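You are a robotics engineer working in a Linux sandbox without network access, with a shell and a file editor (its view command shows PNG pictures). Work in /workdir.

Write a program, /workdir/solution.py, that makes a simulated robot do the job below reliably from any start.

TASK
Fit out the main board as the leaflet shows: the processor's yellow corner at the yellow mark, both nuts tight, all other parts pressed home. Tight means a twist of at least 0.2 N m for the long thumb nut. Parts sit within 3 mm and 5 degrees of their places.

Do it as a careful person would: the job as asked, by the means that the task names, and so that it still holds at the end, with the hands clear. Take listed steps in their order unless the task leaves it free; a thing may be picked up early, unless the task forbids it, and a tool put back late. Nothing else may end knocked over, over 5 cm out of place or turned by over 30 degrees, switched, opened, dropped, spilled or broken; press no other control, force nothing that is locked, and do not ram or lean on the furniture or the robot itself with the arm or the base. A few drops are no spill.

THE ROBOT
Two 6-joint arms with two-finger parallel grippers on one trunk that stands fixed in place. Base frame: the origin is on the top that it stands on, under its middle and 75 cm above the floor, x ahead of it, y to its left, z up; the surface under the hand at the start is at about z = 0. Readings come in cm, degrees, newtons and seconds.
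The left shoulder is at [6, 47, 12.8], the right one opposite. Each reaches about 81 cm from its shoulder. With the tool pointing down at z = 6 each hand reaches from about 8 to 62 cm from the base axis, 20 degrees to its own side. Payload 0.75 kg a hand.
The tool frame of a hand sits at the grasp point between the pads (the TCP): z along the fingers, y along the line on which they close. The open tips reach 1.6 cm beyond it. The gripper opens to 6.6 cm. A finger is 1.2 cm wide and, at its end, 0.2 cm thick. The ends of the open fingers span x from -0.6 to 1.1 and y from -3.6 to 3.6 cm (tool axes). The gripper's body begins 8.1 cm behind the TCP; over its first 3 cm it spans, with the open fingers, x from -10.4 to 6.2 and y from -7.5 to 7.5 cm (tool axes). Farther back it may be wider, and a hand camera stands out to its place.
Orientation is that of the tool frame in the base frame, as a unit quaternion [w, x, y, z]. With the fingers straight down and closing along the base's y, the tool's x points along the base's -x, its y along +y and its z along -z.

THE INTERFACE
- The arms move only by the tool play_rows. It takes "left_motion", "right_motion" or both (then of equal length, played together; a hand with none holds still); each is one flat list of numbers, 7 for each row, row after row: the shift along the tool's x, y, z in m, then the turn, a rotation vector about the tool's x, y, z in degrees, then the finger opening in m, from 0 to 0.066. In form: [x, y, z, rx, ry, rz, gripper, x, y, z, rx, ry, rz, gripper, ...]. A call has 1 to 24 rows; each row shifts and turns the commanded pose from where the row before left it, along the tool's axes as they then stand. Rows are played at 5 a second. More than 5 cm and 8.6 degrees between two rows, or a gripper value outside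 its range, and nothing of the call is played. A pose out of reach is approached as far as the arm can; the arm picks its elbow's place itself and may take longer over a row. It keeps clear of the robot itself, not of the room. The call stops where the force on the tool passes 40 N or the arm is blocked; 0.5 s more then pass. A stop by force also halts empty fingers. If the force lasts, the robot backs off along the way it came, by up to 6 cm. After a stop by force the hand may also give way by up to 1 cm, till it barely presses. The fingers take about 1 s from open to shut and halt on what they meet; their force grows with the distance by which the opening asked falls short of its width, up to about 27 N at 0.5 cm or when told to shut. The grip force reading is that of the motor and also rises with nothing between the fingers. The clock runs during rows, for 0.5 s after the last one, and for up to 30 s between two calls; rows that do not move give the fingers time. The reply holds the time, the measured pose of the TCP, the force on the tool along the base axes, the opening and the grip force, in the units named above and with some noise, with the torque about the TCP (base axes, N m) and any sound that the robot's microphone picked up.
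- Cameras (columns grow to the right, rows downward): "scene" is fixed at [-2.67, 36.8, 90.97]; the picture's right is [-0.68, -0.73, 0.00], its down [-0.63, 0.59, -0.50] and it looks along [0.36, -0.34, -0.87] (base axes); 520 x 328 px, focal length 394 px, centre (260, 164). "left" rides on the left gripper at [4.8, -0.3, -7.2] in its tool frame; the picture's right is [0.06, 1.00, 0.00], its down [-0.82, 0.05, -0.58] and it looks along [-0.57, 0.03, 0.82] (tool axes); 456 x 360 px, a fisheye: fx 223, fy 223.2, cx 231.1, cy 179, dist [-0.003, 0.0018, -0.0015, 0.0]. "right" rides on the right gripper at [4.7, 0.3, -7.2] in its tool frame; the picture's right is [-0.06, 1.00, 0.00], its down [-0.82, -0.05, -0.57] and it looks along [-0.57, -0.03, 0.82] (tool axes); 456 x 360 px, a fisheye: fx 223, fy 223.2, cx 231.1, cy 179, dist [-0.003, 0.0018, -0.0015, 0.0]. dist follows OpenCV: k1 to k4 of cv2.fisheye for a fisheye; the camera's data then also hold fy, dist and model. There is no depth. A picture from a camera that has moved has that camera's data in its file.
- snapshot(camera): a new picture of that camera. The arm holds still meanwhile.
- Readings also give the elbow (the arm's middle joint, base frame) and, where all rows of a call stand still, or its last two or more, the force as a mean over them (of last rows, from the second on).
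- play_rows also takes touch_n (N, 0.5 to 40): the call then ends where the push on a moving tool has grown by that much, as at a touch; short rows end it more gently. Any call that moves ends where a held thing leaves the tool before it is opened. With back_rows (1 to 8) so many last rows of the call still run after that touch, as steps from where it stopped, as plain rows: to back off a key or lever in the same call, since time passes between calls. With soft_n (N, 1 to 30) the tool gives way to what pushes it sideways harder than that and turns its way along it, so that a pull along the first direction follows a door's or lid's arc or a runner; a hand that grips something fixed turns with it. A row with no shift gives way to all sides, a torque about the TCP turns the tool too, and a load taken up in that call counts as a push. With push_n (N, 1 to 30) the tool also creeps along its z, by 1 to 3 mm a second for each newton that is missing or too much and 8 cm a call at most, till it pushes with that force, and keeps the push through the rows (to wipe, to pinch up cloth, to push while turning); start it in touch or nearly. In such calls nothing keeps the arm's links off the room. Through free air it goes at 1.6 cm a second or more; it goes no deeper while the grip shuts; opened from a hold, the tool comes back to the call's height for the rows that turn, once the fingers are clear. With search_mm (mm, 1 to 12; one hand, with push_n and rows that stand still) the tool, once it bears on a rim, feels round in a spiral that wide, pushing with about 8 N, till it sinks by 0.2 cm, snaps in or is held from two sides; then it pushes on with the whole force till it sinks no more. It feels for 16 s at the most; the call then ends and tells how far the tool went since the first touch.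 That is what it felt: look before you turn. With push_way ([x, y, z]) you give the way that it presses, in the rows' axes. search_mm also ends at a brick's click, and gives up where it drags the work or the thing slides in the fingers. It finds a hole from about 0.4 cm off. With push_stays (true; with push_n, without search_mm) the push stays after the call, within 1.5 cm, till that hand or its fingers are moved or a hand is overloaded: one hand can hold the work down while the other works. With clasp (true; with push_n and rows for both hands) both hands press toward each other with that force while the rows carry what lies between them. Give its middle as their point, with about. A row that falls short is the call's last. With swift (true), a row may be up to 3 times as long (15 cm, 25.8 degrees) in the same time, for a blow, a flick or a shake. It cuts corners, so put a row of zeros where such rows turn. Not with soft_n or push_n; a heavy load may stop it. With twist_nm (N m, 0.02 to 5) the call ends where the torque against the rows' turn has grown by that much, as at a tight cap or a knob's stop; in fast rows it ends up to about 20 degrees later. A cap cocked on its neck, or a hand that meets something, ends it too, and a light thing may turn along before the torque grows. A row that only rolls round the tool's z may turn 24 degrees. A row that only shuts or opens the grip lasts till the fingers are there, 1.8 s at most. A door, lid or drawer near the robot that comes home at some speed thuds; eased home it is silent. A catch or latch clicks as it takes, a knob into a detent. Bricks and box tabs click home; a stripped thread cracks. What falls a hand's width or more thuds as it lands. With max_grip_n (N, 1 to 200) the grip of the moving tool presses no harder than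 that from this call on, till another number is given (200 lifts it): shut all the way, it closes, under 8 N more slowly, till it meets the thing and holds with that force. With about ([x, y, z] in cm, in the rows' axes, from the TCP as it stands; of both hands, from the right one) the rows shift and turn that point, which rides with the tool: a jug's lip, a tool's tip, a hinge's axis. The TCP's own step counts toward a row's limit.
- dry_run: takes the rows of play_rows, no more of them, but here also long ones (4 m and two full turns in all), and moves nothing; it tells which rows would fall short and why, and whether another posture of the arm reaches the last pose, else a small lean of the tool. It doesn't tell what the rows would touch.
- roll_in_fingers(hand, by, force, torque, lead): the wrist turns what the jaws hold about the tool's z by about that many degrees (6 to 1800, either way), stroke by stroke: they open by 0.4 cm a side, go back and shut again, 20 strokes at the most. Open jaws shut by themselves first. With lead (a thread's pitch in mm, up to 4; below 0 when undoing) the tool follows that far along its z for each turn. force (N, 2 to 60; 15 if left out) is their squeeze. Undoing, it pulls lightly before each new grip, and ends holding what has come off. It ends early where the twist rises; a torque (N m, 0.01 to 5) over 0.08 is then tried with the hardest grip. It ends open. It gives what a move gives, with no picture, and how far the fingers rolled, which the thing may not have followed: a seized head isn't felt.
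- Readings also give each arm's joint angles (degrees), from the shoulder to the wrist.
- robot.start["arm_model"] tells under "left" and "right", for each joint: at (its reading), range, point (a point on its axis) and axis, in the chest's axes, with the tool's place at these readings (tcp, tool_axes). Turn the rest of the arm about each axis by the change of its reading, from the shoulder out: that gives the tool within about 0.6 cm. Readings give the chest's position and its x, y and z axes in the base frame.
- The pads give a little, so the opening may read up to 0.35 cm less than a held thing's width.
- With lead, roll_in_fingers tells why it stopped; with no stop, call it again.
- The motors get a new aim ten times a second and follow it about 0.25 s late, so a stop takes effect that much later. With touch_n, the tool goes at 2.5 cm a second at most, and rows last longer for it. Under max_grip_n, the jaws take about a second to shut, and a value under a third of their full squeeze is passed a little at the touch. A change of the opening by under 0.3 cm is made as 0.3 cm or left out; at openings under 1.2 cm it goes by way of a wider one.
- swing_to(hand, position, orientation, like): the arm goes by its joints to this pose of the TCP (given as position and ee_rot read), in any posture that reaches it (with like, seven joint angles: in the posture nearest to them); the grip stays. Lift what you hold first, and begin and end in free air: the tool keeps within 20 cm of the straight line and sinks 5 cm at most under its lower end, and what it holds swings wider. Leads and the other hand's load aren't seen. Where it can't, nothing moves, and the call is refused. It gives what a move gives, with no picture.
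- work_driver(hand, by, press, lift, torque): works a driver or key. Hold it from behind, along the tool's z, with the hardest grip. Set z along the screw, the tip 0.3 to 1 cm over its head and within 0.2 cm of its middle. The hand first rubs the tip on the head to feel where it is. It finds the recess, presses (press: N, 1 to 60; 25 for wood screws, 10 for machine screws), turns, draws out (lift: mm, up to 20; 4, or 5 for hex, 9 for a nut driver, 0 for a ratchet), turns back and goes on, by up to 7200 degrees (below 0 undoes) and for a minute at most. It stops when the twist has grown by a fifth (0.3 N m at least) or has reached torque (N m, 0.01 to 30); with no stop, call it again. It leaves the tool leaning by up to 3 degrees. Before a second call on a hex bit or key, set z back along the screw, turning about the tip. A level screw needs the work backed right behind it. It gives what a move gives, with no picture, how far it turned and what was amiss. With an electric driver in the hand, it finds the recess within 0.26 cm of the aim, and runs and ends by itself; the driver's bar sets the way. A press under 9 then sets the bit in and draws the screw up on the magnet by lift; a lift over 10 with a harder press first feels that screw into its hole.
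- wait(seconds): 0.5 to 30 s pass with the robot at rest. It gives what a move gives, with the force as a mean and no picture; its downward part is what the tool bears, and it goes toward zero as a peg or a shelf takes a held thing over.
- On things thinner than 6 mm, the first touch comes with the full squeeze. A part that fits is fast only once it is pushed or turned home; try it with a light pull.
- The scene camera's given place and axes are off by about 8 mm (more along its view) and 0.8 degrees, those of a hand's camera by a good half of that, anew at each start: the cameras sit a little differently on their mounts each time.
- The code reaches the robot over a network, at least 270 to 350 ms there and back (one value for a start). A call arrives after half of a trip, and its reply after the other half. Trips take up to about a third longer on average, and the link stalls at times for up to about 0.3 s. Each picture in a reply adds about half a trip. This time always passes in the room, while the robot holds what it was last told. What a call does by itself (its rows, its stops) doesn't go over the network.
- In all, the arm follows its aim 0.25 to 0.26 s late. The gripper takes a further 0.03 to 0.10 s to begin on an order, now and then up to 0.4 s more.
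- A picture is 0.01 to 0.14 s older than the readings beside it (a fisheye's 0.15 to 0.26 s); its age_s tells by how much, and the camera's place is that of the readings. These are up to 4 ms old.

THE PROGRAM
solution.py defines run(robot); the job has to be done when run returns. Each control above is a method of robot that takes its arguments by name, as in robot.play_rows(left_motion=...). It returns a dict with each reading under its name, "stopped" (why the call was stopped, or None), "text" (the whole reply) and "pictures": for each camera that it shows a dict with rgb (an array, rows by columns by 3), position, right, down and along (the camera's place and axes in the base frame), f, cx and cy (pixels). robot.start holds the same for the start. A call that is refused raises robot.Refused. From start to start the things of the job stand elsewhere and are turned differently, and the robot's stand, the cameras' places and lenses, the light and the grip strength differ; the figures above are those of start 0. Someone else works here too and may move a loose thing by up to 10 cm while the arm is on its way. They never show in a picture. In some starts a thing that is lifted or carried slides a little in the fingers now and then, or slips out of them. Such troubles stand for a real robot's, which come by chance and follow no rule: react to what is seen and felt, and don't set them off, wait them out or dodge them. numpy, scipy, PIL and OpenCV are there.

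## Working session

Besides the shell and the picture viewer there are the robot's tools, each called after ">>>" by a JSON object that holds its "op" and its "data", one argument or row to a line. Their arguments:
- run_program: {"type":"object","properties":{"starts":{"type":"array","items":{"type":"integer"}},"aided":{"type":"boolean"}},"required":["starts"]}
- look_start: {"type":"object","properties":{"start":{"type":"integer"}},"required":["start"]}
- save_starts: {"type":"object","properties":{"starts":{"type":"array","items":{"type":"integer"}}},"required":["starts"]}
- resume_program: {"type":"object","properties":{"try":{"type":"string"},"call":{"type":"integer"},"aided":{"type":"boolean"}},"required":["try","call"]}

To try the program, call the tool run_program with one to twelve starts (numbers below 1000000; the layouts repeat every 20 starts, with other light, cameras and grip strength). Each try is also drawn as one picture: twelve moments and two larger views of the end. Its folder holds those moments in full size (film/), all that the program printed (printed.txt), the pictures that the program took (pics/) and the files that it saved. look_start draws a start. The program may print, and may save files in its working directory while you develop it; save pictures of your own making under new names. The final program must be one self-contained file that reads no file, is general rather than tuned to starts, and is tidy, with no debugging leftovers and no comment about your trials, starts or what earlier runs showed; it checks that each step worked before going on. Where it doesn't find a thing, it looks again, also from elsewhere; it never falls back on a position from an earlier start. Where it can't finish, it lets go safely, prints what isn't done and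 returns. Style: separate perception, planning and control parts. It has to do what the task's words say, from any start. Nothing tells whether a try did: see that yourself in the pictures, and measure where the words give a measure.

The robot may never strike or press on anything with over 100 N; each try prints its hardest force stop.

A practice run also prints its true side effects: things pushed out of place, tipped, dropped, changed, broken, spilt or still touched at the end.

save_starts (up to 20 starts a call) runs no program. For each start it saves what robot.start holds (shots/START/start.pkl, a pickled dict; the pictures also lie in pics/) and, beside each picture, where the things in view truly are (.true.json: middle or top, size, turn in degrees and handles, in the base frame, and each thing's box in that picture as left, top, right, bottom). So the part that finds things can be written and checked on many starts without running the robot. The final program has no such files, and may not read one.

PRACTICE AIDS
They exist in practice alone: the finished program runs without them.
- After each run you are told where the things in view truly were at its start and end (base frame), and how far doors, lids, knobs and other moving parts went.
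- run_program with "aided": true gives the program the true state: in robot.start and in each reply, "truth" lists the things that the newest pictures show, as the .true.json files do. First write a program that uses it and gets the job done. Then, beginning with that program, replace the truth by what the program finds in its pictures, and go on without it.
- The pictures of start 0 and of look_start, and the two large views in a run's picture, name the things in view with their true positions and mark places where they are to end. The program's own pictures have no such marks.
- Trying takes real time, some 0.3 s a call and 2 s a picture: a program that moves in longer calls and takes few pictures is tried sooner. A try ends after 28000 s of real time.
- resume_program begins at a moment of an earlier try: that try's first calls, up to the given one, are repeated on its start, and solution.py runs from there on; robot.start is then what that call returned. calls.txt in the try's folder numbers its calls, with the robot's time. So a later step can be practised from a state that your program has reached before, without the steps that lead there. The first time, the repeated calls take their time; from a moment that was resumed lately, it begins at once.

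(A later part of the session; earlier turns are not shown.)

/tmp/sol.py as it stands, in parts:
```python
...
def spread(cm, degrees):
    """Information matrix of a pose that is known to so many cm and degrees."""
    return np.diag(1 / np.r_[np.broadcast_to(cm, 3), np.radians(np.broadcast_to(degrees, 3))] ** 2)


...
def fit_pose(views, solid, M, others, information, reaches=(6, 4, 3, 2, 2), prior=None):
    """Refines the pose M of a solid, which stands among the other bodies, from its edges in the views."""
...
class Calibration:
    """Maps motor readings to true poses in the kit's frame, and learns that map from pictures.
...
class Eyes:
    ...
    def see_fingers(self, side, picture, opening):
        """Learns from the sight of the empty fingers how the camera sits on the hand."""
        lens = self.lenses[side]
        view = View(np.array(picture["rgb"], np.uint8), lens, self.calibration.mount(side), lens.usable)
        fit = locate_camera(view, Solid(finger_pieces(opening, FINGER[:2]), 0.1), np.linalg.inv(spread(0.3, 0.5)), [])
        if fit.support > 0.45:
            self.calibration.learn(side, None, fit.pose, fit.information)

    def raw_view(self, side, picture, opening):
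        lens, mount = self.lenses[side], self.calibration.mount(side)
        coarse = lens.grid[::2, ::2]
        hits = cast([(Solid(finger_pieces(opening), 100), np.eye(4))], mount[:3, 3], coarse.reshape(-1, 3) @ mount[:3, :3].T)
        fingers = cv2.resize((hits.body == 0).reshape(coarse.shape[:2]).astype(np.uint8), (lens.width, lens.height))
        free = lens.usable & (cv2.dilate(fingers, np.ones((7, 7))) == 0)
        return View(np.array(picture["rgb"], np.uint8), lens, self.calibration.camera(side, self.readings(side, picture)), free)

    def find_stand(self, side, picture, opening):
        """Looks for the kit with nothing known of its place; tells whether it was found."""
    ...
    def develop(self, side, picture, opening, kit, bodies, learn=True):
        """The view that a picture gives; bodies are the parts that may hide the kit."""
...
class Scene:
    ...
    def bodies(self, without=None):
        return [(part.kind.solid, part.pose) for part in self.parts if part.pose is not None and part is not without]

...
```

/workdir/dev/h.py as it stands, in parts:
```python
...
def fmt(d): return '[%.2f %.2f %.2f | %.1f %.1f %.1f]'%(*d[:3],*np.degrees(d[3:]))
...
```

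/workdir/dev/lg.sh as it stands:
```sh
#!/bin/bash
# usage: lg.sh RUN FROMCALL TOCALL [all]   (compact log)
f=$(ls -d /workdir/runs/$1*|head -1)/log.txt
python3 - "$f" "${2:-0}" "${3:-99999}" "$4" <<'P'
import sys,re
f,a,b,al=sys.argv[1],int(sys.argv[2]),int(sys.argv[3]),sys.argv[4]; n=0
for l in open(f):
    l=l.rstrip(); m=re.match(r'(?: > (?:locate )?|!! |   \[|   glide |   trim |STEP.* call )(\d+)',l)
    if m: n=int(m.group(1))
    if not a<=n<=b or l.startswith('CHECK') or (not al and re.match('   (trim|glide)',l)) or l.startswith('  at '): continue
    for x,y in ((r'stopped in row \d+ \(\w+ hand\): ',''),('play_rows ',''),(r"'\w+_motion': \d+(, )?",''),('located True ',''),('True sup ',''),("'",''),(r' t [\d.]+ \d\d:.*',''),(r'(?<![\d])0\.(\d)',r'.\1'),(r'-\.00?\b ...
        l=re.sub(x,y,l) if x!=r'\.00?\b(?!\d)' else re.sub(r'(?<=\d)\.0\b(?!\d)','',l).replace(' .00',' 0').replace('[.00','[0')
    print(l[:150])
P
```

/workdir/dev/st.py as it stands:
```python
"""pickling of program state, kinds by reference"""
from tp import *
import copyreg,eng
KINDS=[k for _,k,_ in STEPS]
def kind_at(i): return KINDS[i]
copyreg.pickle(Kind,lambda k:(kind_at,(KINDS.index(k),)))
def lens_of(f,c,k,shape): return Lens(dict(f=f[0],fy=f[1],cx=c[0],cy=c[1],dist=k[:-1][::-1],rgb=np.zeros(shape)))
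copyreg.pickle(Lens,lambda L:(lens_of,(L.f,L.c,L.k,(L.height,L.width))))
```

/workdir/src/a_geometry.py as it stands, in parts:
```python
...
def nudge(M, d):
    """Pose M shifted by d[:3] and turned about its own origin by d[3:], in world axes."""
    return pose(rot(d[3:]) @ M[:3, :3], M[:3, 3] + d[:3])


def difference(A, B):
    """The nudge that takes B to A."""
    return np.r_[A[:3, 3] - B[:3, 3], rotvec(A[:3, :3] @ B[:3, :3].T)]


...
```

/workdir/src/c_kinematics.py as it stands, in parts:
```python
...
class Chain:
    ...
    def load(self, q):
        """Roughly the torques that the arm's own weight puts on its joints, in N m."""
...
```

```bash
cd /workdir/dev; cat > t59.py <<'E'
"""replay the survey calibration offline"""
import os,sys; os.chdir('/tmp'); sys.path.insert(0,'/workdir/dev')
from h import *
import glob,json,copy
from PIL import Image
def pic(f): d=json.load(open(f[:-3]+'json')); d['rgb']=np.array(Image.open(f).convert('RGB')); return d
def shots(d,n=19):
    fs=[f for f in sorted(glob.glob(d+'/pics/*.png'),key=lambda f:int(os.path.basename(f).split('_')[0])) if not os.path.basename(f).startswith('000')][:n]
    return [(os.path.basename(f)[:-4].split('_')[1],pic(f)) for f in fs]
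def fresh(d):
    W,n,x=pickle.load(open(d+'/cp_0.pkl','rb')); E=W.eyes; c=E.calibration
    E.calibration=Calibration(c.chains,c.mounts); E.trims={s:np.eye(4) for s in SIDES}
    for s in SIDES: E.see_fingers(s,pic(d+f'/pics/000_{s}.png'),6.59)
    return E
def final(d):
    f=sorted(glob.glob(d+'/cp_[0-9].pkl'))[-1]; return pickle.load(open(f,'rb'))[0].eyes
_lc=eng.locate_camera; LAST=[]
def lc(view,solid,cov,others):
    g=view.pose; f=_lc(view,solid,cov,others); LAST.append((f,view.lens.f[0]*np.sqrt(np.trace(cov[:3,:3])/g[2,3]**2+np.trace(cov[3:,3:])),g)); return f
eng.locate_camera=lc
if __name__=='__main__':
  for d in sorted(glob.glob('/workdir/runs/'+sys.argv[1])):
    E=fresh(d); S=shots(d); E.find_stand(*S[0],6.59); print(d.split('/')[-1])
    out=[]
    for s,p in S:
        v=E.develop(s,p,6.59,KIT,[]); f,b,g=LAST[-1]
        if len(sys.argv)>2: print(s[0],'sup %.2f n %d blur %.0f'%(f.support,f.count,b),v.located,fmt(difference(f.pose,g)))
        out.append('%s%.0f'%('' if v.located else '!',100*f.support))
    print(' '.join(out),'|',np.abs(E.calibration.x/E.calibration.SIGMA).max().round(1))
E
python3 t59.py 029_start34 v; python3 t59.py '029_start*' | paste - -
```

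```text
029_start34
l sup 0.80 n 2969 blur 44 True [0.59 -0.31 0.39 | 0.4 1.6 0.6]
l sup 0.76 n 2584 blur 3 True [0.07 0.19 -0.15 | 0.2 -0.9 -0.1]
l sup 0.74 n 3139 blur 6 True [0.21 0.08 0.03 | 0.0 -0.1 0.0]
l sup 0.73 n 1286 blur 2 True [-0.00 0.10 0.02 | 0.1 -0.2 0.2]
l sup 0.59 n 4512 blur 3 True [-0.26 -0.16 -0.08 | 0.2 -0.1 -0.1]
l sup 0.69 n 925 blur 1 True [-0.06 -0.07 0.01 | 0.1 0.0 -0.1]
l sup 0.63 n 1721 blur 2 True [-0.07 -0.08 0.02 | 0.1 -0.0 -0.0]
l sup 0.67 n 3185 blur 2 True [0.03 -0.05 -0.05 | -0.0 0.1 -0.1]
l sup 0.65 n 1115 blur 2 True [-0.00 -0.16 -0.02 | 0.0 -0.0 -0.1]
l sup 0.67 n 2786 blur 1 True [-0.04 -0.04 -0.07 | 0.0 -0.2 0.1]
l sup 0.84 n 1724 blur 1 True [0.03 -0.00 0.06 | -0.2 0.2 -0.1]
r sup 0.62 n 2515 blur 24 True [0.75 0.26 0.94 | 2.5 3.0 -1.3]
r sup 0.72 n 2764 blur 7 True [0.13 0.02 -0.26 | -0.3 -0.2 -0.2]
r sup 0.35 n 2045 blur 5 False [-0.18 0.23 -0.01 | -0.6 0.0 0.2]
r sup 0.42 n 3206 blur 6 False [-0.89 -0.96 -0.49 | 0.0 -0.2 -0.1]
r sup 0.14 n 852 blur 5 False [0.02 -0.08 0.01 | -0.0 0.4 0.1]
r sup 0.29 n 1099 blur 4 False [0.08 -0.03 -0.26 | -0.7 0.1 -0.1]
r sup 0.59 n 2248 blur 3 True [0.08 -0.14 -0.27 | -0.2 0.3 0.1]
r sup 0.33 n 3597 blur 2 False [-0.00 -0.04 -0.04 | -0.1 0.5 0.6]
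80 76 74 73 59 69 63 67 65 67 84 62 72 !35 !42 !14 !29 59 !33 | 1.8
029_start21	77 72 73 70 60 72 68 70 83 70 78 71 68 64 61 50 67 51 61 | 2.1
029_start22	77 74 76 72 60 65 64 71 66 52 71 75 64 60 57 !31 !37 58 56 | 2.6
029_start23	76 72 72 71 53 63 71 62 72 58 76 77 70 65 65 !39 55 69 63 | 1.5
029_start25	80 74 77 63 50 62 65 65 75 63 69 69 69 69 58 56 53 !41 60 | 3.4
029_start26	75 79 72 70 68 52 69 69 59 69 62 66 72 69 59 60 46 !42 62 | 2.9
029_start27	77 75 76 72 62 72 69 74 83 65 76 69 71 59 53 !33 58 !35 54 | 4.2
029_start28	74 72 76 71 55 73 70 70 81 59 73 69 73 !43 58 64 58 !44 61 | 2.2
029_start29	77 68 74 71 68 70 64 70 69 58 81 66 68 68 48 48 !45 !37 50 | 2.6
029_start31	77 80 76 70 70 56 70 60 54 85 66 74 71 65 62 59 52 49 62 | 2.7
029_start33	80 75 77 73 60 66 72 67 77 70 79 64 54 52 56 !34 60 !37 53 | 2.4
029_start34	80 76 74 73 59 69 63 67 65 67 84 62 72 !35 !42 !14 !29 59 !33 | 1.8
029_start35	75 78 75 70 65 52 71 64 68 69 62 65 71 69 58 55 48 !39 62 | 1.7
```

```bash
cd /workdir/dev; cat > /tmp/x.py <<'E'
import sys; sys.path.insert(0,'/workdir/dev')
from t59 import *
for d in [f'/workdir/runs/029_start{s}' for s in (34,27,33,29,22)]:
    E=fresh(d); S=shots(d); E.find_stand(*S[0],6.59); print(d.split('/')[-1])
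    W=pickle.load(open(d+'/cp_0.pkl','rb'))[0]; rng=np.random.default_rng(0)
    for k,(s,p) in enumerate(S):
        v=E.develop(s,p,6.59,KIT,[]); f,b,g=LAST[-1]
        if k<11: continue
        best=f
        for t in range(14):
            u=E.raw_view(s,p,6.59); u.pose=nudge(g,rng.normal(0,1,6)*np.r_[.5,.5,.5,np.radians([.7,.7,1.2])])
            h=_lc(u,KIT,np.linalg.inv(spread(0.7,1.5)),GROUND)
            if h.support>best.support: best=h
        u.pose=best.pose; h=fit_pose([u],KIT,np.eye(4),W.scene.bodies()+GROUND,spread(0.05,0.1),(2,))
        print(' sup %.2f n %d blur %.0f'%(f.support,f.count,b),fmt(difference(f.pose,g)),'best %.2f'%best.support,fmt(difference(best.pose,g)),'with bodies %.2f'%h.support)
E
python3 /tmp/x.py
```

```text
029_start34Traceback (most recent call last):
  File "/tmp/x.py", line 12, in <module>
    h=_lc(u,KIT,np.linalg.inv(spread(0.7,1.5)),GROUND)
      ^^^
NameError: name '_lc' is not defined. Did you mean: 'lc'?
```

```bash
cd /workdir/dev; sed -i 's/^from t59 import \*/from t59 import *\nfrom t59 import _lc/' /tmp/x.py; python3 /tmp/x.py | sed 's/ 0\./ ./g; s/-0\./-./g; s/\[0\./[./g'
```

```text
029_start34
 sup .62 n 2515 blur 24 [.75 .26 .94 | 2.5 3.0 -1.3] best .66 [.74 .28 .95 | 2.5 2.9 -1.2] with bodies .74
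 sup .72 n 2764 blur 7 [.13 .02 -.26 | -.3 -.2 -.2] best .72 [.13 .02 -.26 | -.3 -.3 -.2] with bodies .76
 sup .35 n 2045 blur 5 [-.18 .23 -.01 | -.6 .0 .2] best .56 [-.26 -1.28 -.10 | .8 -.1 -.0] with bodies .59
 sup .42 n 3206 blur 6 [-.89 -.96 -.49 | .0 -.2 -.1] best .42 [-.86 -.99 -.55 | .1 -.1 -.1] with bodies .50
 sup .14 n 852 blur 5 [.02 -.08 .01 | -.0 .4 .1] best .43 [-.20 -1.05 -.01 | .1 .1 .0] with bodies .58
 sup .29 n 1099 blur 4 [.08 -.03 -.26 | -.7 .1 -.1] best .50 [-.03 -.75 -.32 | .1 -.2 .1] with bodies .60
 sup .59 n 2248 blur 3 [.08 -.14 -.27 | -.2 .3 .1] best .60 [.10 -.17 -.30 | -.2 .3 .1] with bodies .67
 sup .33 n 3597 blur 2 [-.00 -.04 -.04 | -.1 .5 .6] best .59 [-.58 .09 -.20 | .1 .0 -.0] with bodies .63
029_start27
 sup .69 n 2410 blur 25 [.32 .88 1.11 | 2.4 1.4 -3.6] best .70 [.29 .89 1.12 | 2.3 1.3 -3.7] with bodies .78
 sup .71 n 2615 blur 7 [-.35 .22 .14 | -.0 .1 .4] best .72 [-.35 .22 .14 | -.0 .1 .4] with bodies .73
 sup .59 n 1895 blur 4 [.12 .19 -.06 | -.1 .4 .1] best .64 [.12 .15 -.07 | .1 .4 .1] with bodies .68
 sup .53 n 2977 blur 2 [.07 .14 -.22 | -.2 .3 .3] best .53 [.09 .14 -.25 | -.2 .3 .3] with bodies .61
 sup .33 n 804 blur 2 [-.09 -.05 -.01 | .0 .2 -.0] best .39 [.07 -.23 -.16 | .3 .7 -.3] with bodies .59
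 sup .58 n 1382 blur 2 [-.03 -.07 .12 | .2 .1 .2] best .58 [-.02 -.08 .13 | .3 .1 .2] with bodies .67
 sup .35 n 723 blur 1 [-.06 .03 .11 | .1 .1 .1] best .35 [-.31 -.02 .26 | .4 -.6 .1] with bodies .58
 sup .54 n 746 blur 2 [-.08 .07 .10 | .4 .3 .0] best .57 [-.09 .13 .13 | .4 .3 .0] with bodies .69
029_start33
 sup .64 n 3598 blur 25 [-.73 -.28 -.11 | 1.4 -1.3 -1.6] best .64 [-.72 -.28 -.10 | 1.4 -1.3 -1.6] with bodies .65
 sup .54 n 2307 blur 8 [-.31 -.29 -.30 | .2 -.2 -.6] best .56 [-.31 -.29 -.30 | .2 -.2 -.6] with bodies .60
 sup .52 n 1838 blur 4 [.00 .08 .04 | .3 -.1 -.0] best .53 [-.02 -.05 .02 | .8 -.2 .0] with bodies .59
 sup .56 n 161 blur 2 [.02 .01 -.06 | .0 .0 -.0] best .74 [-.76 -1.12 -1.88 | 2.2 -3.9 .9] with bodies .82
 sup .34 n 867 blur 2 [-.00 -.04 -.06 | -.0 -.2 -.1] best .36 [-.02 -.18 -.11 | .3 -.2 -.2] with bodies .58
 sup .60 n 1328 blur 2 [.01 -.08 -.02 | -.0 -.1 .0] best .61 [.01 -.09 -.02 | .0 -.1 .0] with bodies .66
 sup .37 n 1578 blur 2 [.02 -.04 -.03 | .1 .1 -.1] best .38 [.07 -.17 -.07 | .3 .2 .0] with bodies .49
 sup .53 n 1576 blur 2 [-.04 -.11 -.02 | -.0 .1 .0] best .54 [-.04 -.14 -.01 | .1 .1 .1] with bodies .66
029_start29
 sup .66 n 3648 blur 25 [-.39 -.21 .27 | -.9 .2 .1] best .67 [-.38 -.20 .28 | -.9 .2 .1] with bodies .72
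 sup .68 n 2583 blur 7 [-.08 .24 -.21 | -.3 -.1 .0] best .68 [-.08 .24 -.21 | -.3 -.1 .0] with bodies .70
 sup .68 n 1846 blur 3 [.03 -.05 -.02 | .3 -.0 .0] best .68 [.04 -.05 -.03 | .3 -.0 .0] with bodies .71
 sup .48 n 3373 blur 2 [-.04 -.06 .05 | .1 -.1 -.1] best .48 [-.05 -.09 .06 | .2 -.2 -.1] with bodies .51
 sup .48 n 4671 blur 3 [.12 .06 -.18 | -.0 .2 .1] best .49 [.11 .06 -.19 | -.0 .1 .1] with bodies .56
 sup .45 n 1164 blur 1 [.01 -.11 .05 | .1 .1 .0] best .45 [.02 -.13 .06 | .1 .2 .0] with bodies .61
 sup .37 n 864 blur 1 [-.06 -.09 -.00 | -.0 .0 .0] best .37 [-.06 -.09 -.00 | -.0 .0 .0] with bodies .57
 sup .50 n 3341 blur 2 [-.02 -.13 -.08 | .2 -.2 -.1] best .51 [-.03 -.18 -.22 | .3 -.4 -.0] with bodies .51
029_start22
 sup .75 n 3633 blur 25 [-.88 .82 -.27 | .3 -.2 -2.1] best .75 [-.87 .82 -.27 | .3 -.2 -2.1] with bodies .76
 sup .64 n 2405 blur 8 [.23 -.13 .02 | .6 -.3 -.7] best .64 [.23 -.13 .03 | .6 -.3 -.7] with bodies .66
 sup .60 n 2141 blur 4 [-.11 .10 -.03 | -.2 -.1 .1] best .61 [-.11 .06 -.04 | -.1 -.2 .1] with bodies .65
 sup .57 n 2077 blur 2 [-.03 .07 .23 | .1 -.2 -.0] best .57 [-.03 .07 .23 | .1 -.2 -.0] with bodies .63
 sup .31 n 774 blur 2 [-.08 -.01 -.01 | -.0 .2 -.1] best .31 [-.65 -.15 -.11 | .2 -1.2 .6] with bodies .46
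 sup .37 n 1660 blur 2 [-.09 -.22 -.29 | -.2 .1 -.0] best .37 [-.10 -.21 -.31 | -.3 .1 -.1] with bodies .50
 sup .58 n 4471 blur 2 [-.05 .01 -.27 | -.0 .3 -.2] best .59 [-.05 .01 -.30 | -.0 .3 -.2] with bodies .65
 sup .56 n 1865 blur 2 [-.08 -.06 -.15 | -.2 -.0 .1] best .58 [-.07 -.07 -.15 | -.2 .0 .1] with bodies .68
```

```bash
cd /workdir; for a in "21 380 410" "22 432 460" "28 400 428" "31 358 385" "27 540 568"; do set -- $a; echo == $1; dev/lg.sh 029_start$1 $2 $3 | grep -v -E "torque|twist|closed|fingers" | cut -c1-150 | tail -12; done
```

```text
== 21
 confirm False False [0 0 0 | .0 .0 .0] T[.05 .01 -.05] yaw -20/-3 tilt 0/0
!! 403 first nut: is not where it should be
 > locate 403 [2.25 .51 3. ]
 find 2 views (array([2.28, .53, 6.23]), array([-0., 0., 1.]), np.True_, T[.08 .03 -.07] yaw -20/1 tilt 0/0)
STEP 11 second nut call 408
 > 408 pick r w2.4 t35lo c3.3
 confirm ok [.01 0 .01 | -.9 -5.1 .5] T[.04 .05 .02] yaw 82/174 tilt 80/79
== 22
 confirm False False [0 0 0 | .0 .0 .0] T[.05 .01 -.05] yaw -24/-91 tilt 0/0
!! 455 first nut: is not where it should be
 > locate 455 [2.25 .51 3. ]
 find 2 views (array([2.28, .54, 6.21]), array([-0., -0., 1.]), np.True_, T[.08 .04 -.09] yaw -24/-11 tilt 0/0)
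STEP 11 second nut call 459
 > 459 pick r w2.4 t0 c.4
 confirm ok [.02 .03 .01 | .2 -.4 2.5] T[.09 .02 -.03] yaw -90/26 tilt 0/1
== 28
 confirm ok [-.03 .09 .24 | -.7 .6 -2.8] T[.04 .02 .19] yaw -40/87 tilt 0/1
STEP 11 second nut call 420
 > 420 pick r w2.4 t25 c4
 confirm False True [0 0 0 | .0 .0 .0] T[.04 0 -.01] yaw -151/121 tilt 80/80
!! 423 second nut: is not where it should be
 > locate 423 [ 7.24 -17.801 1.792]
 find 2 views (array([ 7.23, -17.89, 1.85]), array([-.96, .18, .19]), np.False_, T[.03 -.09 .05] yaw -151/73 tilt 80/79)
 find 4 views (array([ 7.25, -17.88, 1.81]), array([-.93, .31, .18]), np.True_, T[.05 -.08 .01] yaw -151/89 tilt 80/79)
== 31
 wr> [-.01 -.08 .68 | -.3 .1 .3]
 bore 5 to [-.01 -.05 .10 | .2 -.1 .1]
 held1 True m 1.12 1.12 [.01 .01 .01 | .1 0 .1] w 5.97 T[.14 .08 -.03] yaw -90/0 tilt 1/0
 confirm ok [.03 .04 .06 | -.8 -.2 0] T[.06 .04 .14] yaw -90/0 tilt 0/1
STEP 10 first nut call 377
 > 377 pick r w2.4 t20 c4.3
 confirm False True [0 0 0 | .0 .0 .0] T[.13 .12 0] yaw -13/77 tilt 80/80
!! 380 first nut: is not where it should be
 > locate 380 [ 6.131 -16.182 1.803]
 find 2 views (array([ 6.12, -16.26, 1.81]), array([-.18, .97, .18]), np.True_, T[.12 .04 .01] yaw -13/-105 tilt 80/80)
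 > 384 pick r w2.4 t20 c4.6
 confirm ok [0 0 .01 | -3.6 .8 .8] T[.12 .03 .02] yaw -13/-101 tilt 80/80
== 27
 > 547 stage r w2.4 t46 c2.7 @-1,-23.5 up[.0, .0, 1]
 held1 False m .35 .55 [.24 0 -.02 | -.1 1.7 -.1] w 2.22 T[.14 .10 .13] yaw -76/-165 tilt 1/1
 > 550 inspect
 held2 True m 1.03 1.07 [.03 .01 -.02 | -.1 .0 -.2] w 2.22 T[-.52 -.01 -.09] yaw -39/-87 tilt 65/65
 > 554 stage r w2.4 t46 c2.7 @-1,-23.5 up[.0, .0, 1]
 held1 True m .34 .57 [.10 -.01 .06 | 0 -1.5 -.1] w 2.22 T[.10 .30 .09] yaw -76/-165 tilt 1/1
 confirm False False [0 0 0 | .0 .0 .0] T[.09 .16 -.01] yaw -77/-165 tilt 0/0
!! 563 second nut: is not where it should be
 > locate 563 [ -1.11 -23.436 2.694]
 find 2 views (array([ -1.17, -23.28, 2.67]), array([0., 0., 1.]), np.True_, T[.03 .32 -.03] yaw -77/-167 tilt 0/0)
 > 567 pick r w2.4 t0 c.5
 confirm ok [-.01 .03 0 | .4 0 -2.2] T[.02 .34 -.04] yaw -77/40 tilt 0/0
```

```bash
cd /workdir; cat dev/sh.py | head -20; python3 dev/sh.py 029_start21:403 029_start22:455 029_start28:423 029_start31:380 029_start27:550,556,563 029_start26:467,606; dev/lg.sh 029_start33 440 625 | grep -v -E "torque|closed|fingers" | cut -c1-150 | head -130
```

```text
import sys,glob,cv2
from show import grid
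ims=[]
for a in sys.argv[1:]:
    run,ns=a.split(':'); d=glob.glob(f'/workdir/runs/{run}*')[0]; fs=sorted(glob.glob(d+'/shots/*.png'))
    for n in ns.split(','):
        if '-' in n: lo,hi=map(int,n.split('-')); sel=[f for f in fs if lo<=int(f[-8:-4])<=hi]
        else: sel=[min(fs,key=lambda f:abs(int(f[-8:-4])-int(n)))]
        ims+=[cv2.imread(f)[...,::-1].copy() for f in sel]
grid(ims[:20],min(5,len(ims)),'a',labels=['']*99); print(len(ims))
9
 twist False q6 -166 [ .24 -.02 3.14] w 3.3 -.03 T[.05 .01 -.35] yaw 173/-4 tilt 0/0
 twist False q6 166 [-.05 .04 2.88] w 2.33 .1 T[.05 .01 -.25] yaw -163/-4 tilt 0/0
 twist False q6 -166 [ .22 -.05 3.7 ] w 3.33 -.02 T[.05 .01 -.25] yaw -163/-4 tilt 0/0
 twist False q6 166 [ .08 -.01 2.66] w 2.21 .05 T[.05 -.09 -.15] yaw -130/-4 tilt 0/0
 twist False q6 -166 [ .33 -.11 3.32] w 3.3 -.01 T[.05 -.09 -.15] yaw -129/-4 tilt 0/0
 twist False q6 166 [-.07 .11 2.8 ] w 2.21 .06 T[.05 -.09 -.05] yaw -86/-4 tilt 0/0
 twist False q6 -166 [ .24 -.01 3.43] w 3.31 .0 T[.05 -.09 -.05] yaw -86/-4 tilt 0/0
 [479] {twist_nm: .2} the held thing left the tool; SYNC
 twist False q6 -1 [-.44 .68 3.14] w .0 -.02 T[-.85 .71 -.05] yaw -150/-4 tilt 0/0
 confirm False False noloc [0 0 0 | .0 .0 .0] T[-.85 .71 -.05] yaw -150/-4 tilt 0/0
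!! 482 first nut: is not where it should be
 > locate 482 [2.25 .51 3. ]
 find 2 views (array([10.95, 1.75, 2.58]), array([-.26, -.19, .95]), np.False_, T[7.85 1.95 -3.72] yaw -150/174 tilt 0/19)
 find 4 views None
 find 6 views None
 find 24 views None
 find 26 views None
 find 28 views None
 find 28 views None
 find 28 views None
 find 28 views None
 find 28 views None
!! 541 first nut: is not to be found
 > locate 541 [ 4.724 -43.778 1.828]
 find 2 views None
 find 4 views None
 find 22 views (array([ 3.12, -.16, 6.3 ]), array([-0. , .01, 1. ]), np.True_, T[.02 .04 0] yaw -150/-14 tilt 0/0)
 > 587 pick l w2.4 t0 c1.2
 confirm ok [.01 -.01 -.07 | -.1 -.1 4.8] T[.02 .04 -.07] yaw -150/-160 tilt 0/0
 [596] the force on the tool passed its limit at 40 N (the readings are from after the stop); SYNC
!! 596 first nut: the hand was stopped
!! 598 first nut: the hand was held up
!! 600 first nut: the hand was held up
 BOARD moved [.41 .05 0 | .0 .0 -.5]
 held1 False m .68 1.28 [.21 .04 .20 | .3 7.8 -.2] w 2.28 T[-.06 .19 .41] yaw -149/-156 tilt 0/8
 > 602 inspect
 [603] the force on the tool passed its limit at 40 N (the readings are from after the stop); SYNC
!! 603 first nut: the arm was stopped on its way
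 held1 False m .66 1.38 [.28 -.01 .36 | 2.7 8.1 0] w 2.25 T[-.52 .26 .49] yaw -150/-152 tilt 0/9
 > 605 inspect
 [606] the force on the tool passed its limit at 40 N (the readings are from after the stop); SYNC
!! 606 first nut: the arm was stopped on its way
 held1 False m .31 1.41 [.47 -.05 .63 | 6 8.5 .7] w 2.23 T[-.64 .32 .78] yaw -150/-153 tilt 0/11
 > 608 inspect
 [609] the force on the tool passed its limit at 40 N (the readings are from after the stop); SYNC
!! 609 first nut: the arm was stopped on its way
 > locate 609 [2.109 .992 3. ]
 find 2 views (array([2.23, .58, 6.24]), array([-.01, 0. , 1. ]), np.True_, T[-.37 -.02 -.06] yaw -150/-0 tilt 0/0)
 > 613 faste l w2.4 t0 c.1
 confirm ok [-.01 -.01 -.01 | .1 .0 -5.1] T[-.38 -.04 -.07] yaw -150/-6 tilt 0/0
 twist False q6 -166 [ .14 -.01 2.87] w 3.3 -.06 T[-.35 -.09 -.05] yaw -150/0 tilt 0/0
 twist True q6 -166 [ .07 -.05 2.83] w 2.31 .01 T[-.35 -.09 -.05] yaw -150/0 tilt 0/0
```

View /workdir/v/a.png

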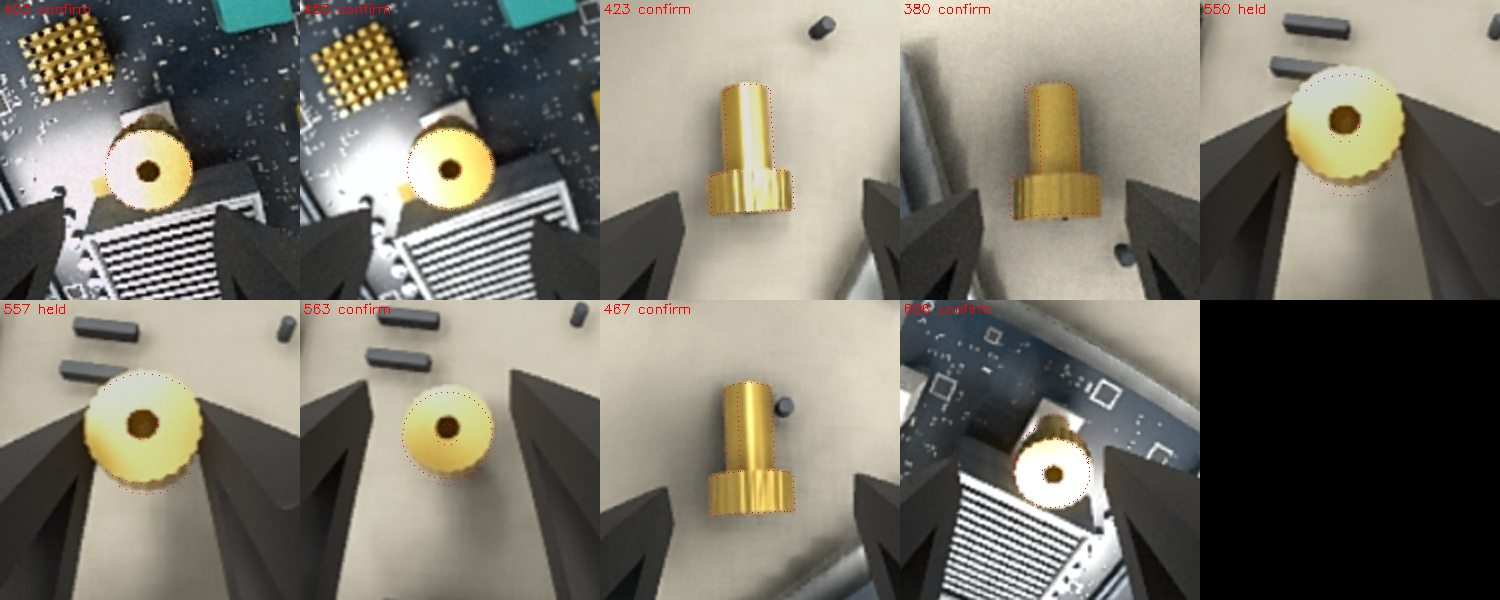

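```bash
cd /workdir; cat > /tmp/f.sh <<'E'
#!/bin/bash
/workdir/dev/lg.sh $1 $2 $3 | grep -v -E "torque|closed|fingers |twist False|^ wr<" | sed -E 's/\[[-. 0-9]+\|[-. 0-9]+\] (w |T)/\1/; s/ yaw [-0-9]+\/[-0-9]+//; s/np\.|array//g' | cut -c1-130
E
chmod +x /tmp/f.sh; echo == 23; /tmp/f.sh 029_start23 414 632; echo == 31; /tmp/f.sh 029_start31 384 600
```

```text
== 23
 confirm ok T[.10 .06 .03] tilt 0/1
STEP 10 first nut call 415
 > 415 pick r w2.4 t20 c4.4
 confirm ok T[.02 -.02 .01] tilt 80/79
 held1 True m 1.27 1.26 w 2.24 T[-.02 -.05 -.10] tilt 80/81
 > 424 stage r w2.4 t62lo c3.8 @-21,20 up[.0, 0, 1]
 held1 True m .88 .98 w 2.24 T[.03 -.18 -.14] tilt 2/1
 confirm ok T[-.02 -.18 -.07] tilt 0/0
 > 432 pick l w2.4 t0 c.8
 confirm ok T[-.06 -.09 -.10] tilt 0/0
 held1 True m 1.60 w 2.21 T[.07 .08 -.10] tilt 0/1
 > 441 seat l w2.4 t1 c.2
 [442] the held thing left the tool; SYNC
!! 442 first nut: the arm was stopped on its way
 > locate 442 [-9.179 6.718 3. ]
 find 2 views (([-12.56, 12.35, 1.79]), ([-0. , .98, .18]), False_, T[.04 .05 -.01] tilt 80/80)
 find 4 views (([-12.58, 12.36, 1.78]), ([-.77, .62, .17]), True_, T[.02 .06 -.02] tilt 80/80)
 > 450 pick l w2.4 t41lo c4.6
 confirm ok T[0 .05 -.02] tilt 80/80
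 held1 True m 1.69 w 2.38 T[-.10 .12 -.05] tilt 80/80
 > 459 stage l w2.4 t44 c2.8 @.5,24 up[0, 0, 1]
 held1 False m .46 .61 w 2.38 T[-.03 -.03 -.11] tilt 1/1
 > 462 inspect
 held2 True m 1.12 1.16 w 2.38 T[.04 .07 -.13] tilt 60/61
 > 466 stage l w2.4 t44 c2.8 @.5,24 up[0, 0, 1]
 held1 False m .31 .50 w 2.38 T[.09 .01 -.01] tilt 1/1
 > 469 inspect
 held2 True m .73 .87 w 2.38 T[-.06 -.02 -.12] tilt 59/60
 > 473 stage l w2.4 t45 c2.9 @.5,24 up[0, .0, 1]
 held1 True m 1.78 w 2.38 T[.07 .02 -.04] tilt 2/1
 confirm ok T[.03 0 -.05] tilt 0/0
 > 483 pick l w2.4 t0 c.6
 confirm ok T[.04 -.01 -.06] tilt 0/0
 held1 True m 1.59 w 2.38 T[.01 .06 -.05] tilt 1/1
 > 492 seat l w2.4 t0 c.1
 held1 True m 1.48 w 2.38 T[.07 .07 -.03] tilt 1/1
 wr> [.02 .03 .64 | .5 -.1 -3.9]
 held1 True m 1.52 w 2.38 T[.08 .03 .01] tilt 0/0
 confirm False False T[-2.15 .31 1.55] tilt 109/0
!! 514 first nut: is not where it should be
 > locate 514 [2.25 .51 3. ]
 find 2 views (([4.46, .19, 4.71]), ([-.8 , .49, -.33]), True_, T[.06 -.01 .01] tilt 109/109)
 > 518 pick l w1.4 t28 c7.6
 confirm ok T[.06 -.01 .01] tilt 109/109
 [526] the held thing left the tool; SYNC
!! 526 first nut: the hand was stopped
 > locate 526 [4.959 .257 3. ]
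 find 2 views (([ 4.6 , -.02, 4.66]), ([ .5 , -.81, -.31]), True_, T[.10 -.02 -.04] tilt 108/108)
 > 530 pick l w1.4 t36lo c8
 confirm ok T[.10 -.02 -.05] tilt 108/108
 held1 True m 1.15 1.15 noloc w 1.25 T[.08 .06 .05] tilt 107/107
 > 540 stage l w1.4 t11 c5.5 @.5,22.2 up[0, 1, .2]
 held1 True m 1.45 w 1.25 T[.04 -.01 .06] tilt 78/78
 confirm ok T[.03 .04 .02] tilt 80/79
 > 548 pick l w2.4 t19 c3.7
 confirm ok T[.02 .03 .02] tilt 80/79
 held1 True m 1.48 w 2.21 T[.03 -.02 -.06] tilt 80/80
 > 557 stage l w2.4 t60lo c3 @.5,24 up[0, 0, 1]
 held1 True m 1.54 w 2.21 T[-.04 0 -.05] tilt 1/1
 confirm ok T[-.04 -.02 -.06] tilt 0/0
 > 565 pick l w2.4 t0 c.5
 confirm ok T[-.03 .01 -.07] tilt 0/0
 held1 True m 1.58 w 2.38 T[.02 .11 -.23] tilt 0/1
 > 573 seat l w2.4 t1 c.1
 held1 True m 1.42 1.48 w 2.38 T[.09 .05 -.11] tilt 1/1
 wr> [.02 .16 .52 | .3 1.1 -168.7]
 held1 True m 1.53 w 2.38 T[.06 .12 -.11] tilt 0/0
 twist True q6 78 [.01 .02 2.88] w 2.21 -.32 T[.05 .01 -.05] tilt 0/0
 confirm ok T[.06 .01 -.13] tilt 0/0
== 31
 > 384 pick r w2.4 t20 c4.6
 confirm ok T[.12 .03 .02] tilt 80/80
 held1 True m 1.48 w 2.20 T[.09 -.02 -.12] tilt 79/81
 > 392 stage r w2.4 t61lo c3.9 @-21,20 up[.0, 0, 1]
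 held1 True m 1.24 1.28 w 2.20 T[-.03 -.18 -.03] tilt 2/1
 confirm ok T[-.05 -.15 -.04] tilt 0/0
 > 400 pick l w2.4 t0 c.9
 confirm ok T[-.08 -.10 -.06] tilt 0/0
 held1 True m 1.64 w 2.20 T[-.02 .02 .02] tilt 1/1
 > 409 seat l w2.4 t1 c.1
 held1 True m 1.44 1.47 w 2.20 T[.03 -.04 .08] tilt 0/0
 wr> [-.02 .01 .74 | 0 .4 -132.5]
 held1 True m 1.41 1.45 w 2.20 T[.07 .02 .09] tilt 0/0
 BOARD moved [-.06 .13 0 | .0 .0 .4]
 held1 True m 1.42 1.45 w 2.20 T[.14 -.14 .15] tilt 1/0
 wr> [-.01 0 .70 | .1 -.1 -131.7]
 held1 True m 1.42 1.43 w 2.20 T[.16 -.09 .08] tilt 0/0
!! 423 first nut: did not go into its socket
 held1 True m 1.35 1.40 w 2.20 T[.20 -.12 .05] tilt 0/0
 > 425 inspect
 held2 True m 1.13 1.17 w 2.20 T[.15 .12 .21] tilt 56/56
 > 429 seat l w2.4 t1 c1.1
 held1 True m 1.40 1.40 w 2.20 T[.17 -.11 .12] tilt 1/1
 wr> [-.03 -.01 .76 | .4 -.1 18]
 held1 True m 1.46 w 2.20 T[.14 -.11 .12] tilt 0/0
 held1 True m 1.43 1.47 w 2.20 T[.15 -.08 .09] tilt 0/0
 wr> [-.02 .02 .67 | .3 -.1 18.4]
 held1 True m 1.47 w 2.20 T[.16 -.07 .08] tilt 0/0
!! 450 first nut: did not go into its socket
 held1 True m 1.39 1.42 w 2.20 T[.18 -.13 .06] tilt 0/0
 > 452 inspect
 held2 True m 1.04 1.05 w 2.20 T[.11 .13 .22] tilt 64/65
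 > 456 seat l w2.4 t0 c4.1
 held1 True m 1.35 1.43 w 2.20 T[.19 -.07 .09] tilt 0/0
 wr> [-.01 .03 .72 | .5 -.2 3.5]
 held1 True m 1.46 w 2.20 T[.15 -.07 .07] tilt 0/0
 held1 True m 1.39 1.41 w 2.20 T[.19 -.07 .07] tilt 0/1
 wr> [0 .03 .64 | .3 -.2 2.7]
 held1 True m 1.46 w 2.20 T[.16 -.08 .07] tilt 0/0
!! 471 first nut: did not go into its socket
 held1 True m 1.38 1.43 w 2.20 T[.12 -.15 .08] tilt 0/0
 > 473 inspect
 held2 True m 1.35 1.42 w 2.20 T[.07 -.03 .16] tilt 61/61
 > 477 stage l w2.4 t1 c2.7 @0,23 up[0, 0, 1]
 held1 True m 1.34 1.35 w 2.20 T[.19 0 -.04] tilt 0/0
 confirm True False T[.18 -.03 -.04] tilt 0/0
 > locate 486 [-.018 23.069 2.586]
 find 2 views (([-.03, 23.07, 2.64]), ([-0., -0., 1.]), True_, T[.17 -.03 -.06] tilt 0/0)
 > 490 pick l w2.4 t0 c.6
 confirm ok T[.18 -.02 -.06] tilt 0/0
 held1 True m 1.54 w 2.32 T[.19 -.05 -.10] tilt 1/0
 > 498 seat l w2.4 t0 c.0
 held1 True m 1.38 1.41 w 2.32 T[.21 -.11 .03] tilt 1/0
 wr> [0 .07 .64 | .6 -.2 2.4]
 held1 True m 1.37 1.41 w 2.24 T[.16 -.13 .01] tilt 0/0
 twist True q6 -133 [.02 .14 2.73] w 2.36 -.04 T[.15 -.19 -.05] tilt 0/0
 [557] the held thing left the tool; SYNC
!! 560 first nut: the hand was held up
 > locate 560 [2.25 .51 6.25]
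 BOARD moved [-.13 .15 0 | .0 .0 .7]
 find 2 views (([2.29, .56, 6.35]), ([.01, .01, 1. ]), True_, T[.29 -.24 .05] tilt 0/1)
 > 564 faste l w2.4 t0 c.0
 confirm ok T[.28 -.25 .01] tilt 0/1
 twist True q6 56 [.05 .03 2.93] w 2.24 -.25 T[.25 -.29 -.05] tilt 0/0
!! 580 first nut: the hand was held up
 > locate 580 [2.25 .51 6.25]
 BOARD moved [.09 -.09 0 | .0 .0 -.1]
 find 2 views (([2.24, .57, 6.27]), ([0. , .01, 1. ]), True_, T[.24 -.23 -.03] tilt 0/1)
STEP 11 second nut call 584
 > 584 pick r w2.4 t50lo c3.8
 confirm ok T[-.13 -.12 -.01] tilt 80/80
 held1 True m 1.73 w 2.36 T[-.12 -.16 -.02] tilt 79/79
 > 594 stage r w2.4 t30 c2.5 @5.5,-26 up[.0, .0, 1]
 [595] the held thing left the tool; SYNC
!! 595 second nut: the arm was stopped on its way
 > locate 595 [ 1.713 -21.74 3. ]
 find 2 views (([ 1. , -23.96, 1.81]), ([-.24, .95, .18]), True_, T[-.10 -.26 .01] tilt 80/79)
 > 599 pick r w2.4 t34lo c3.5
 confirm ok T[-.13 -.23 .03] tilt 80/79
```

```bash
cd /workdir; dev/lg.sh 029_start23 492 514 all | cut -c1-150; echo; dev/lg.sh 029_start31 545 580 all | cut -c1-150;  grep -h -A3 "wriggled to" runs/029*/log.txt | grep -B3 -A0 "XXXX"; cat dev/wz.py | head -20
```

```text
 > 492 seat l w2.4 t0 c.1
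 held1 True m 1.48 [.01 .01 -.01 | .1 -.3 0] w 2.38 T[.07 .07 -.03] yaw -71/177 tilt 1/1
 glide 495 err [-.02 .07 .29 | -.1 -.5 -.1] F [18.9, -24.3, 2.3]
 glide 496 err [.02 -.12 .64 | -.6 -.4 -.1] F [1.6, -3.4, 4.3]
 trim 497 [.08 .11 2.11 | .1 -.3 -.1]
 trim 498 [.08 .10 2.15 | .0 -.4 -.1]
 trim 499 [.07 .07 2.19 | .0 -.4 -.1]
 wr< [.07 .07 2.19 | .0 -.4 -3.8]
 wr> [.02 .03 .64 | .5 -.1 -3.9]
 held1 True m 1.52 [0 .02 -.02 | -.1 .3 0] w 2.38 T[.08 .03 .01] yaw -71/176 tilt 0/0
 twist False q6 166 [ .04 -.23 3.27] w 2.38 .02 T[.05 .31 -1.15] yaw -18/176 tilt 0/0
 glide 506 err [.04 -.10 .47 | -.3 -.5 -.4] F [18.6, -23.4, 2.7]
 trim 507 [-.01 -.03 -.11 | -.3 -.4 0]
 twist False q6 -166 [ .03 -.08 2.92] w 3.37 -.04 T[-2.15 .31 1.55] yaw -113/176 tilt 109/0
 twist False q6 166 [ .15 -.22 3.44] w .0 .0 T[-2.15 .31 1.55] yaw -113/176 tilt 109/0
 glide 513 err [.07 -.11 .02 | -.2 -.2 .1] F [-12.3, 15.7, -6]
 confirm False False [0 0 0 | .0 .0 .0] T[-2.15 .31 1.55] yaw -113/176 tilt 109/0
!! 514 first nut: is not where it should be
 > locate 514 [2.25 .51 3. ]
 find 2 views (array([4.46, .19, 4.71]), array([-.8 , .49, -.33]), np.True_, T[.06 -.01 .01] yaw -113/113 tilt 109/109)

 [557] the held thing left the tool; SYNC
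!! 560 first nut: the hand was held up
 > locate 560 [2.25 .51 6.25]
 BOARD moved [-.13 .15 0 | .0 .0 .7]
 find 2 views (array([2.29, .56, 6.35]), array([.01, .01, 1. ]), np.True_, T[.29 -.24 .05] yaw -74/6 tilt 0/1)
 > 564 faste l w2.4 t0 c.0
 confirm ok [-.01 -.02 -.04 | -.3 .1 .9] T[.28 -.25 .01] yaw -74/7 tilt 0/1
 glide 568 err [-.03 .05 -.05 | .2 .3 -.1] F [11, -13.3, 3]
 glide 569 err [-.12 -.02 -.05 | .1 .0 -.2] F [6.9, -8.5, 1.8]
 glide 570 err [-.05 -.07 .02 | -.2 -.2 -.1] F [1, -1.5, 3.7]
 trim 571 [-.01 -.02 -.21 | .1 -.4 -.1]
 trim 572 [0 -.02 .21 | .1 -.5 .1]
 trim 573 [-.02 .03 -.11 | .1 -.4 0]
 twist False q6 -166 [ .03 -.02 2.93] w 3.31 .01 T[.25 -.29 -.05] yaw -74/0 tilt 0/0
 [576] {twist_nm: .2} the torque grew by the amount asked; SYNC
 twist True q6 56 [.05 .03 2.93] w 2.24 -.25 T[.25 -.29 -.05] yaw 78/0 tilt 0/0
 torque .42 q6 58 w 2.24 T[.25 -.29 -.05] yaw 77/0 tilt 0/0
!! 580 first nut: the hand was held up
 > locate 580 [2.25 .51 6.25]
 BOARD moved [.09 -.09 0 | .0 .0 -.1]
 find 2 views (array([2.24, .57, 6.27]), array([0. , .01, 1. ]), np.True_, T[.24 -.23 -.03] yaw 77/-7 tilt 0/1)
import sys,glob,re,collections
R=collections.defaultdict(lambda:collections.defaultdict(list))
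G={1:'beep',2:'cool',3:'mod',4:'mod',5:'mod',6:'plug',7:'plug',8:'plug',9:'sink',10:'nut',11:'nut',12:'fan',13:'mem',14:'mem',15:'card',16:'card'}
for pat in sys.argv[1:]:
 for d in sorted(glob.glob(f'/workdir/runs/{pat}*')):
  try: L=open(d+'/log.txt').read().split('\n')
  except: continue
  step=None; cur=None
  def flush():
    global cur
    if cur: R[G[cur[0]]]['S' if cur[2] else 'F' if len(cur[1])>1 else 'N'].append('>'.join('%d'%round(100*z) for z in cur[1])+(f'({cur[3]*100:.0f})' if cur[3]>.25 else ''))
    cur=None
  for l in L:
    if m:=re.match(r'STEP (\d+)',l): flush(); step=int(m.group(1))
    if step is None: continue
    if l.startswith('   wriggled to'):
        flush(); v=[float(x) for x in l.split('[')[1].split()[:3]]; cur=[step,[v[2]],l.endswith('True'),(v[0]**2+v[1]**2)**.5]
    if l.startswith('   bore') and cur and '|' in l:
        cur[1].append(float(l.split('[')[1].split()[2])); cur[2]=l.endswith('True')
  flush()
```

```bash
cd /workdir; cat > dev/tw.py <<'E'
import sys,glob,re
for d in sorted(glob.glob(f'/workdir/runs/{sys.argv[1]}_start*')):
    out=[]
    for l in open(d+'/log.txt'):
        if l.startswith('STEP 1') and 'nut' in l: out.append('\n   N')
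        if (m:=re.match(r' > \d+ (seat|faste) (\w) w(2\.4|1\.4)',l)) and out and out[-1]!='X': out.append(m.group(1)[0].upper()+m.group(2))
        if l.startswith('STEP 12'): break
        if l.startswith('   wriggled') and out: out.append('w%.0f'%(100*float(l.split('[')[1].split()[2])))
        if l.startswith('   twist'):
            v=[float(x) for x in l.split('[')[1].split(']')[0].split()]; q=int(l.split()[3])
            out.append(('<' if q<-160 and 'False' in l else '>')+'%d'%round(100*(v[2]-2.75))+('!' if 'True' in l else '')+('(%d)'%(100*(v[0]**2+v[1]**2)**.5) if v[0]**2+v[1]**2>.09 else ''))
        if l.startswith('   torque'): out.append('t'+l.split()[1].lstrip('0'))
    print(d[-2:],' '.join(out))
E
python3 dev/tw.py 029 | cut -c1-230
```

```text
21 
   N Sl w61 >0 <5 >3 <68 >-16 <53 >-10 <12 >9 <47 >10 <39 >-17! t.36 
   N Sr w56 >1 <19 >18 <38 >-8 <17 >16 <28 >0 <44 >1 <57(35) >4! t.34
22 
   N Sl w60 >78 <-23 >-26 <-7 >-11 <-6 >-15 <-29 >-16 <1 >-2 <25 >20! t.38 
   N Sr Sr w51 >-9 <24 >-14 <-6 >-7 <5 >-2 <7 >5! t.06 t.03 t.05 t.06 t.11 t.10 t-0.00 t.10 t.10 t.03 t.06 t.05 t.06 t.03 t-0.00 t.02 <27 >-10 <64(30) >4 <57 >24! t.41
23 
   N Sl Sl w64 >52 <17 >69 Sl w52 >-16 <39(32) >-2 <18(39) >11 <25 >7 <17 >14 <3(31) >-1 <44 >13! t.38 
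   N Sr w60 >-4 <34 >12 <55 >-24 <28(37) >3 <28 >-4 <57(32) >-21 <55(37) >-1! t.36
25 
   N Sr w61 >3 <27 >-18 <-19 >-16 <24 >-7 <27 >1 <54 >6 <60 >-7! t.31 t.38 
   N Sr w65 >6 <15 >15 <12 >15 <32 >-21 <-9 >-7 <8 >9 <32 >4! t.31 t.35
26 
   N Sl w111 w108 Sl w75 w71 Sl w64 >-3 <17 >15 <22 >-12 <19(32) >13 <41 >-14 <75(42) >14 <97(43) >146(32) Fl <-6 >-11! t.32 
   N Sr w72 >31! t.03 t.08 t.05 t.05 t.09 t.10 t.06 t.07 t.06 t.09 t.08 t.09 t.05 t.06 t.06 t.04 <41 >8 <33(32) >18 <57 >14 <57 >22! t.06 t.11 t.06 t.08 t.03 t.04 t.08 t.08 t.10 t.07 t.08 t.07 t.09 t.09 t.03 t.03 <27 >9 <42 >11 <7
27 
   N Sl w69 >9 <49 >-20 <13 >8 <23 >-25 <31 >13 <53 >-17 <25 >-5! t.08 t.07 t.06 t.10 t.05 t.07 t.07 t.09 t.06 t.09 t.09 t.11 t.09 t.05 t.07 t.08 <86 >71(174) Fl <99 >18(183) Fl <66 >37!(183) t-0.01 t.03 t-0.01 t-0.03 t.02 t.08 t.
   N Sr w56 >25 <-3 >-7 <-6 >-8 <1 >0 <-12 >-14 <-30 >4 <-7 >-6! t.04 t.03 t.02 t.02 t.05 t-0.01 t-0.02 t.02 t.02 t.06 t.04 t.04 t.02 t.03 t.06 t.00 <54 >20! t.38
28 
   N Sl w52 >69 <38 >-8 <30 >6 <54(35) >-13 <44 >6 <52(42) >7 <44 >-9! t.04 t.04 t.03 t.07 t.02 t.08 t.05 t.05 t.04 t.03 t.06 t.05 t.05 t.02 t.02 t.10 <68 >18! t.35 
   N Sr w42 >-21 <-18 >-20 <-11 >-10 <9 >4 <8 >5 <19 >16 <28 >4! t.32 t.34
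29 
   N Sl w66 >33 <42 >40(30) <55 >27 Sl w65 >75 <-2 >2 <-1 >7 <11 >19 <8 >8 <25 >2 <29 >3! t.27 t.31 t.38 
   N Sr w51 w49 >-11 <1 >-3 <-14 >-16 <-14 >-13 <15 >10 <21 >1 <23 >5! t.34
31 
   N Sl w74 w70 Sl w76 w67 Sl w72 w64 Sl w64 >1 <49 >-4 <24 >-19 <3 >-4 <1 >-2 <21 >-1 <-7 >-2! t.06 t.04 t.01 t.05 t.05 t.05 t.08 t.07 t.09 t.06 t.10 t.07 t.07 Fl <18 >18! t.42 
   N Sr Sr w54 >-6 <40 >-16 <4 >3 <36 >-19 <32 >3 <38 >2 <61 >6! t.33
33 
   N Sl w69 >13 <10 >6 <15 >12 <16 >31! t.05 t.02 t.02 t.05 t-0.00 t.03 t.04 t.04 t.04 t-0.01 t.04 t.08 t.03 t.01 t.05 t.05 <39 >13 <95 >-9 <57(34) >5 <68 >39(80) Fl <12 >8! t.39 
   N Sr w56 >23 <31 >50 <41 >14 <39 >-12 <15 >8 <54 >-28 <38 >-9 <34 >-13 <60 >-12! t.32 t.34
34 
35 
   N Sl w61 >67! t.05 t.12 t.06 t.06 t.09 t.09 t.01 t.07 t.02 t.05 t.08 t.01 t.04 t-0.00 t.08 t.07 <71 >33 <90 >5 <102 >10 <78 >15 <70 >18 <96 >12 <69 >39! t.32 t.40 
   N Sr Sr w51 >-8 <10 >6 <41 >-1 <44 >0 <46 >-13 <54 >-16 <37 >5! t.36
```

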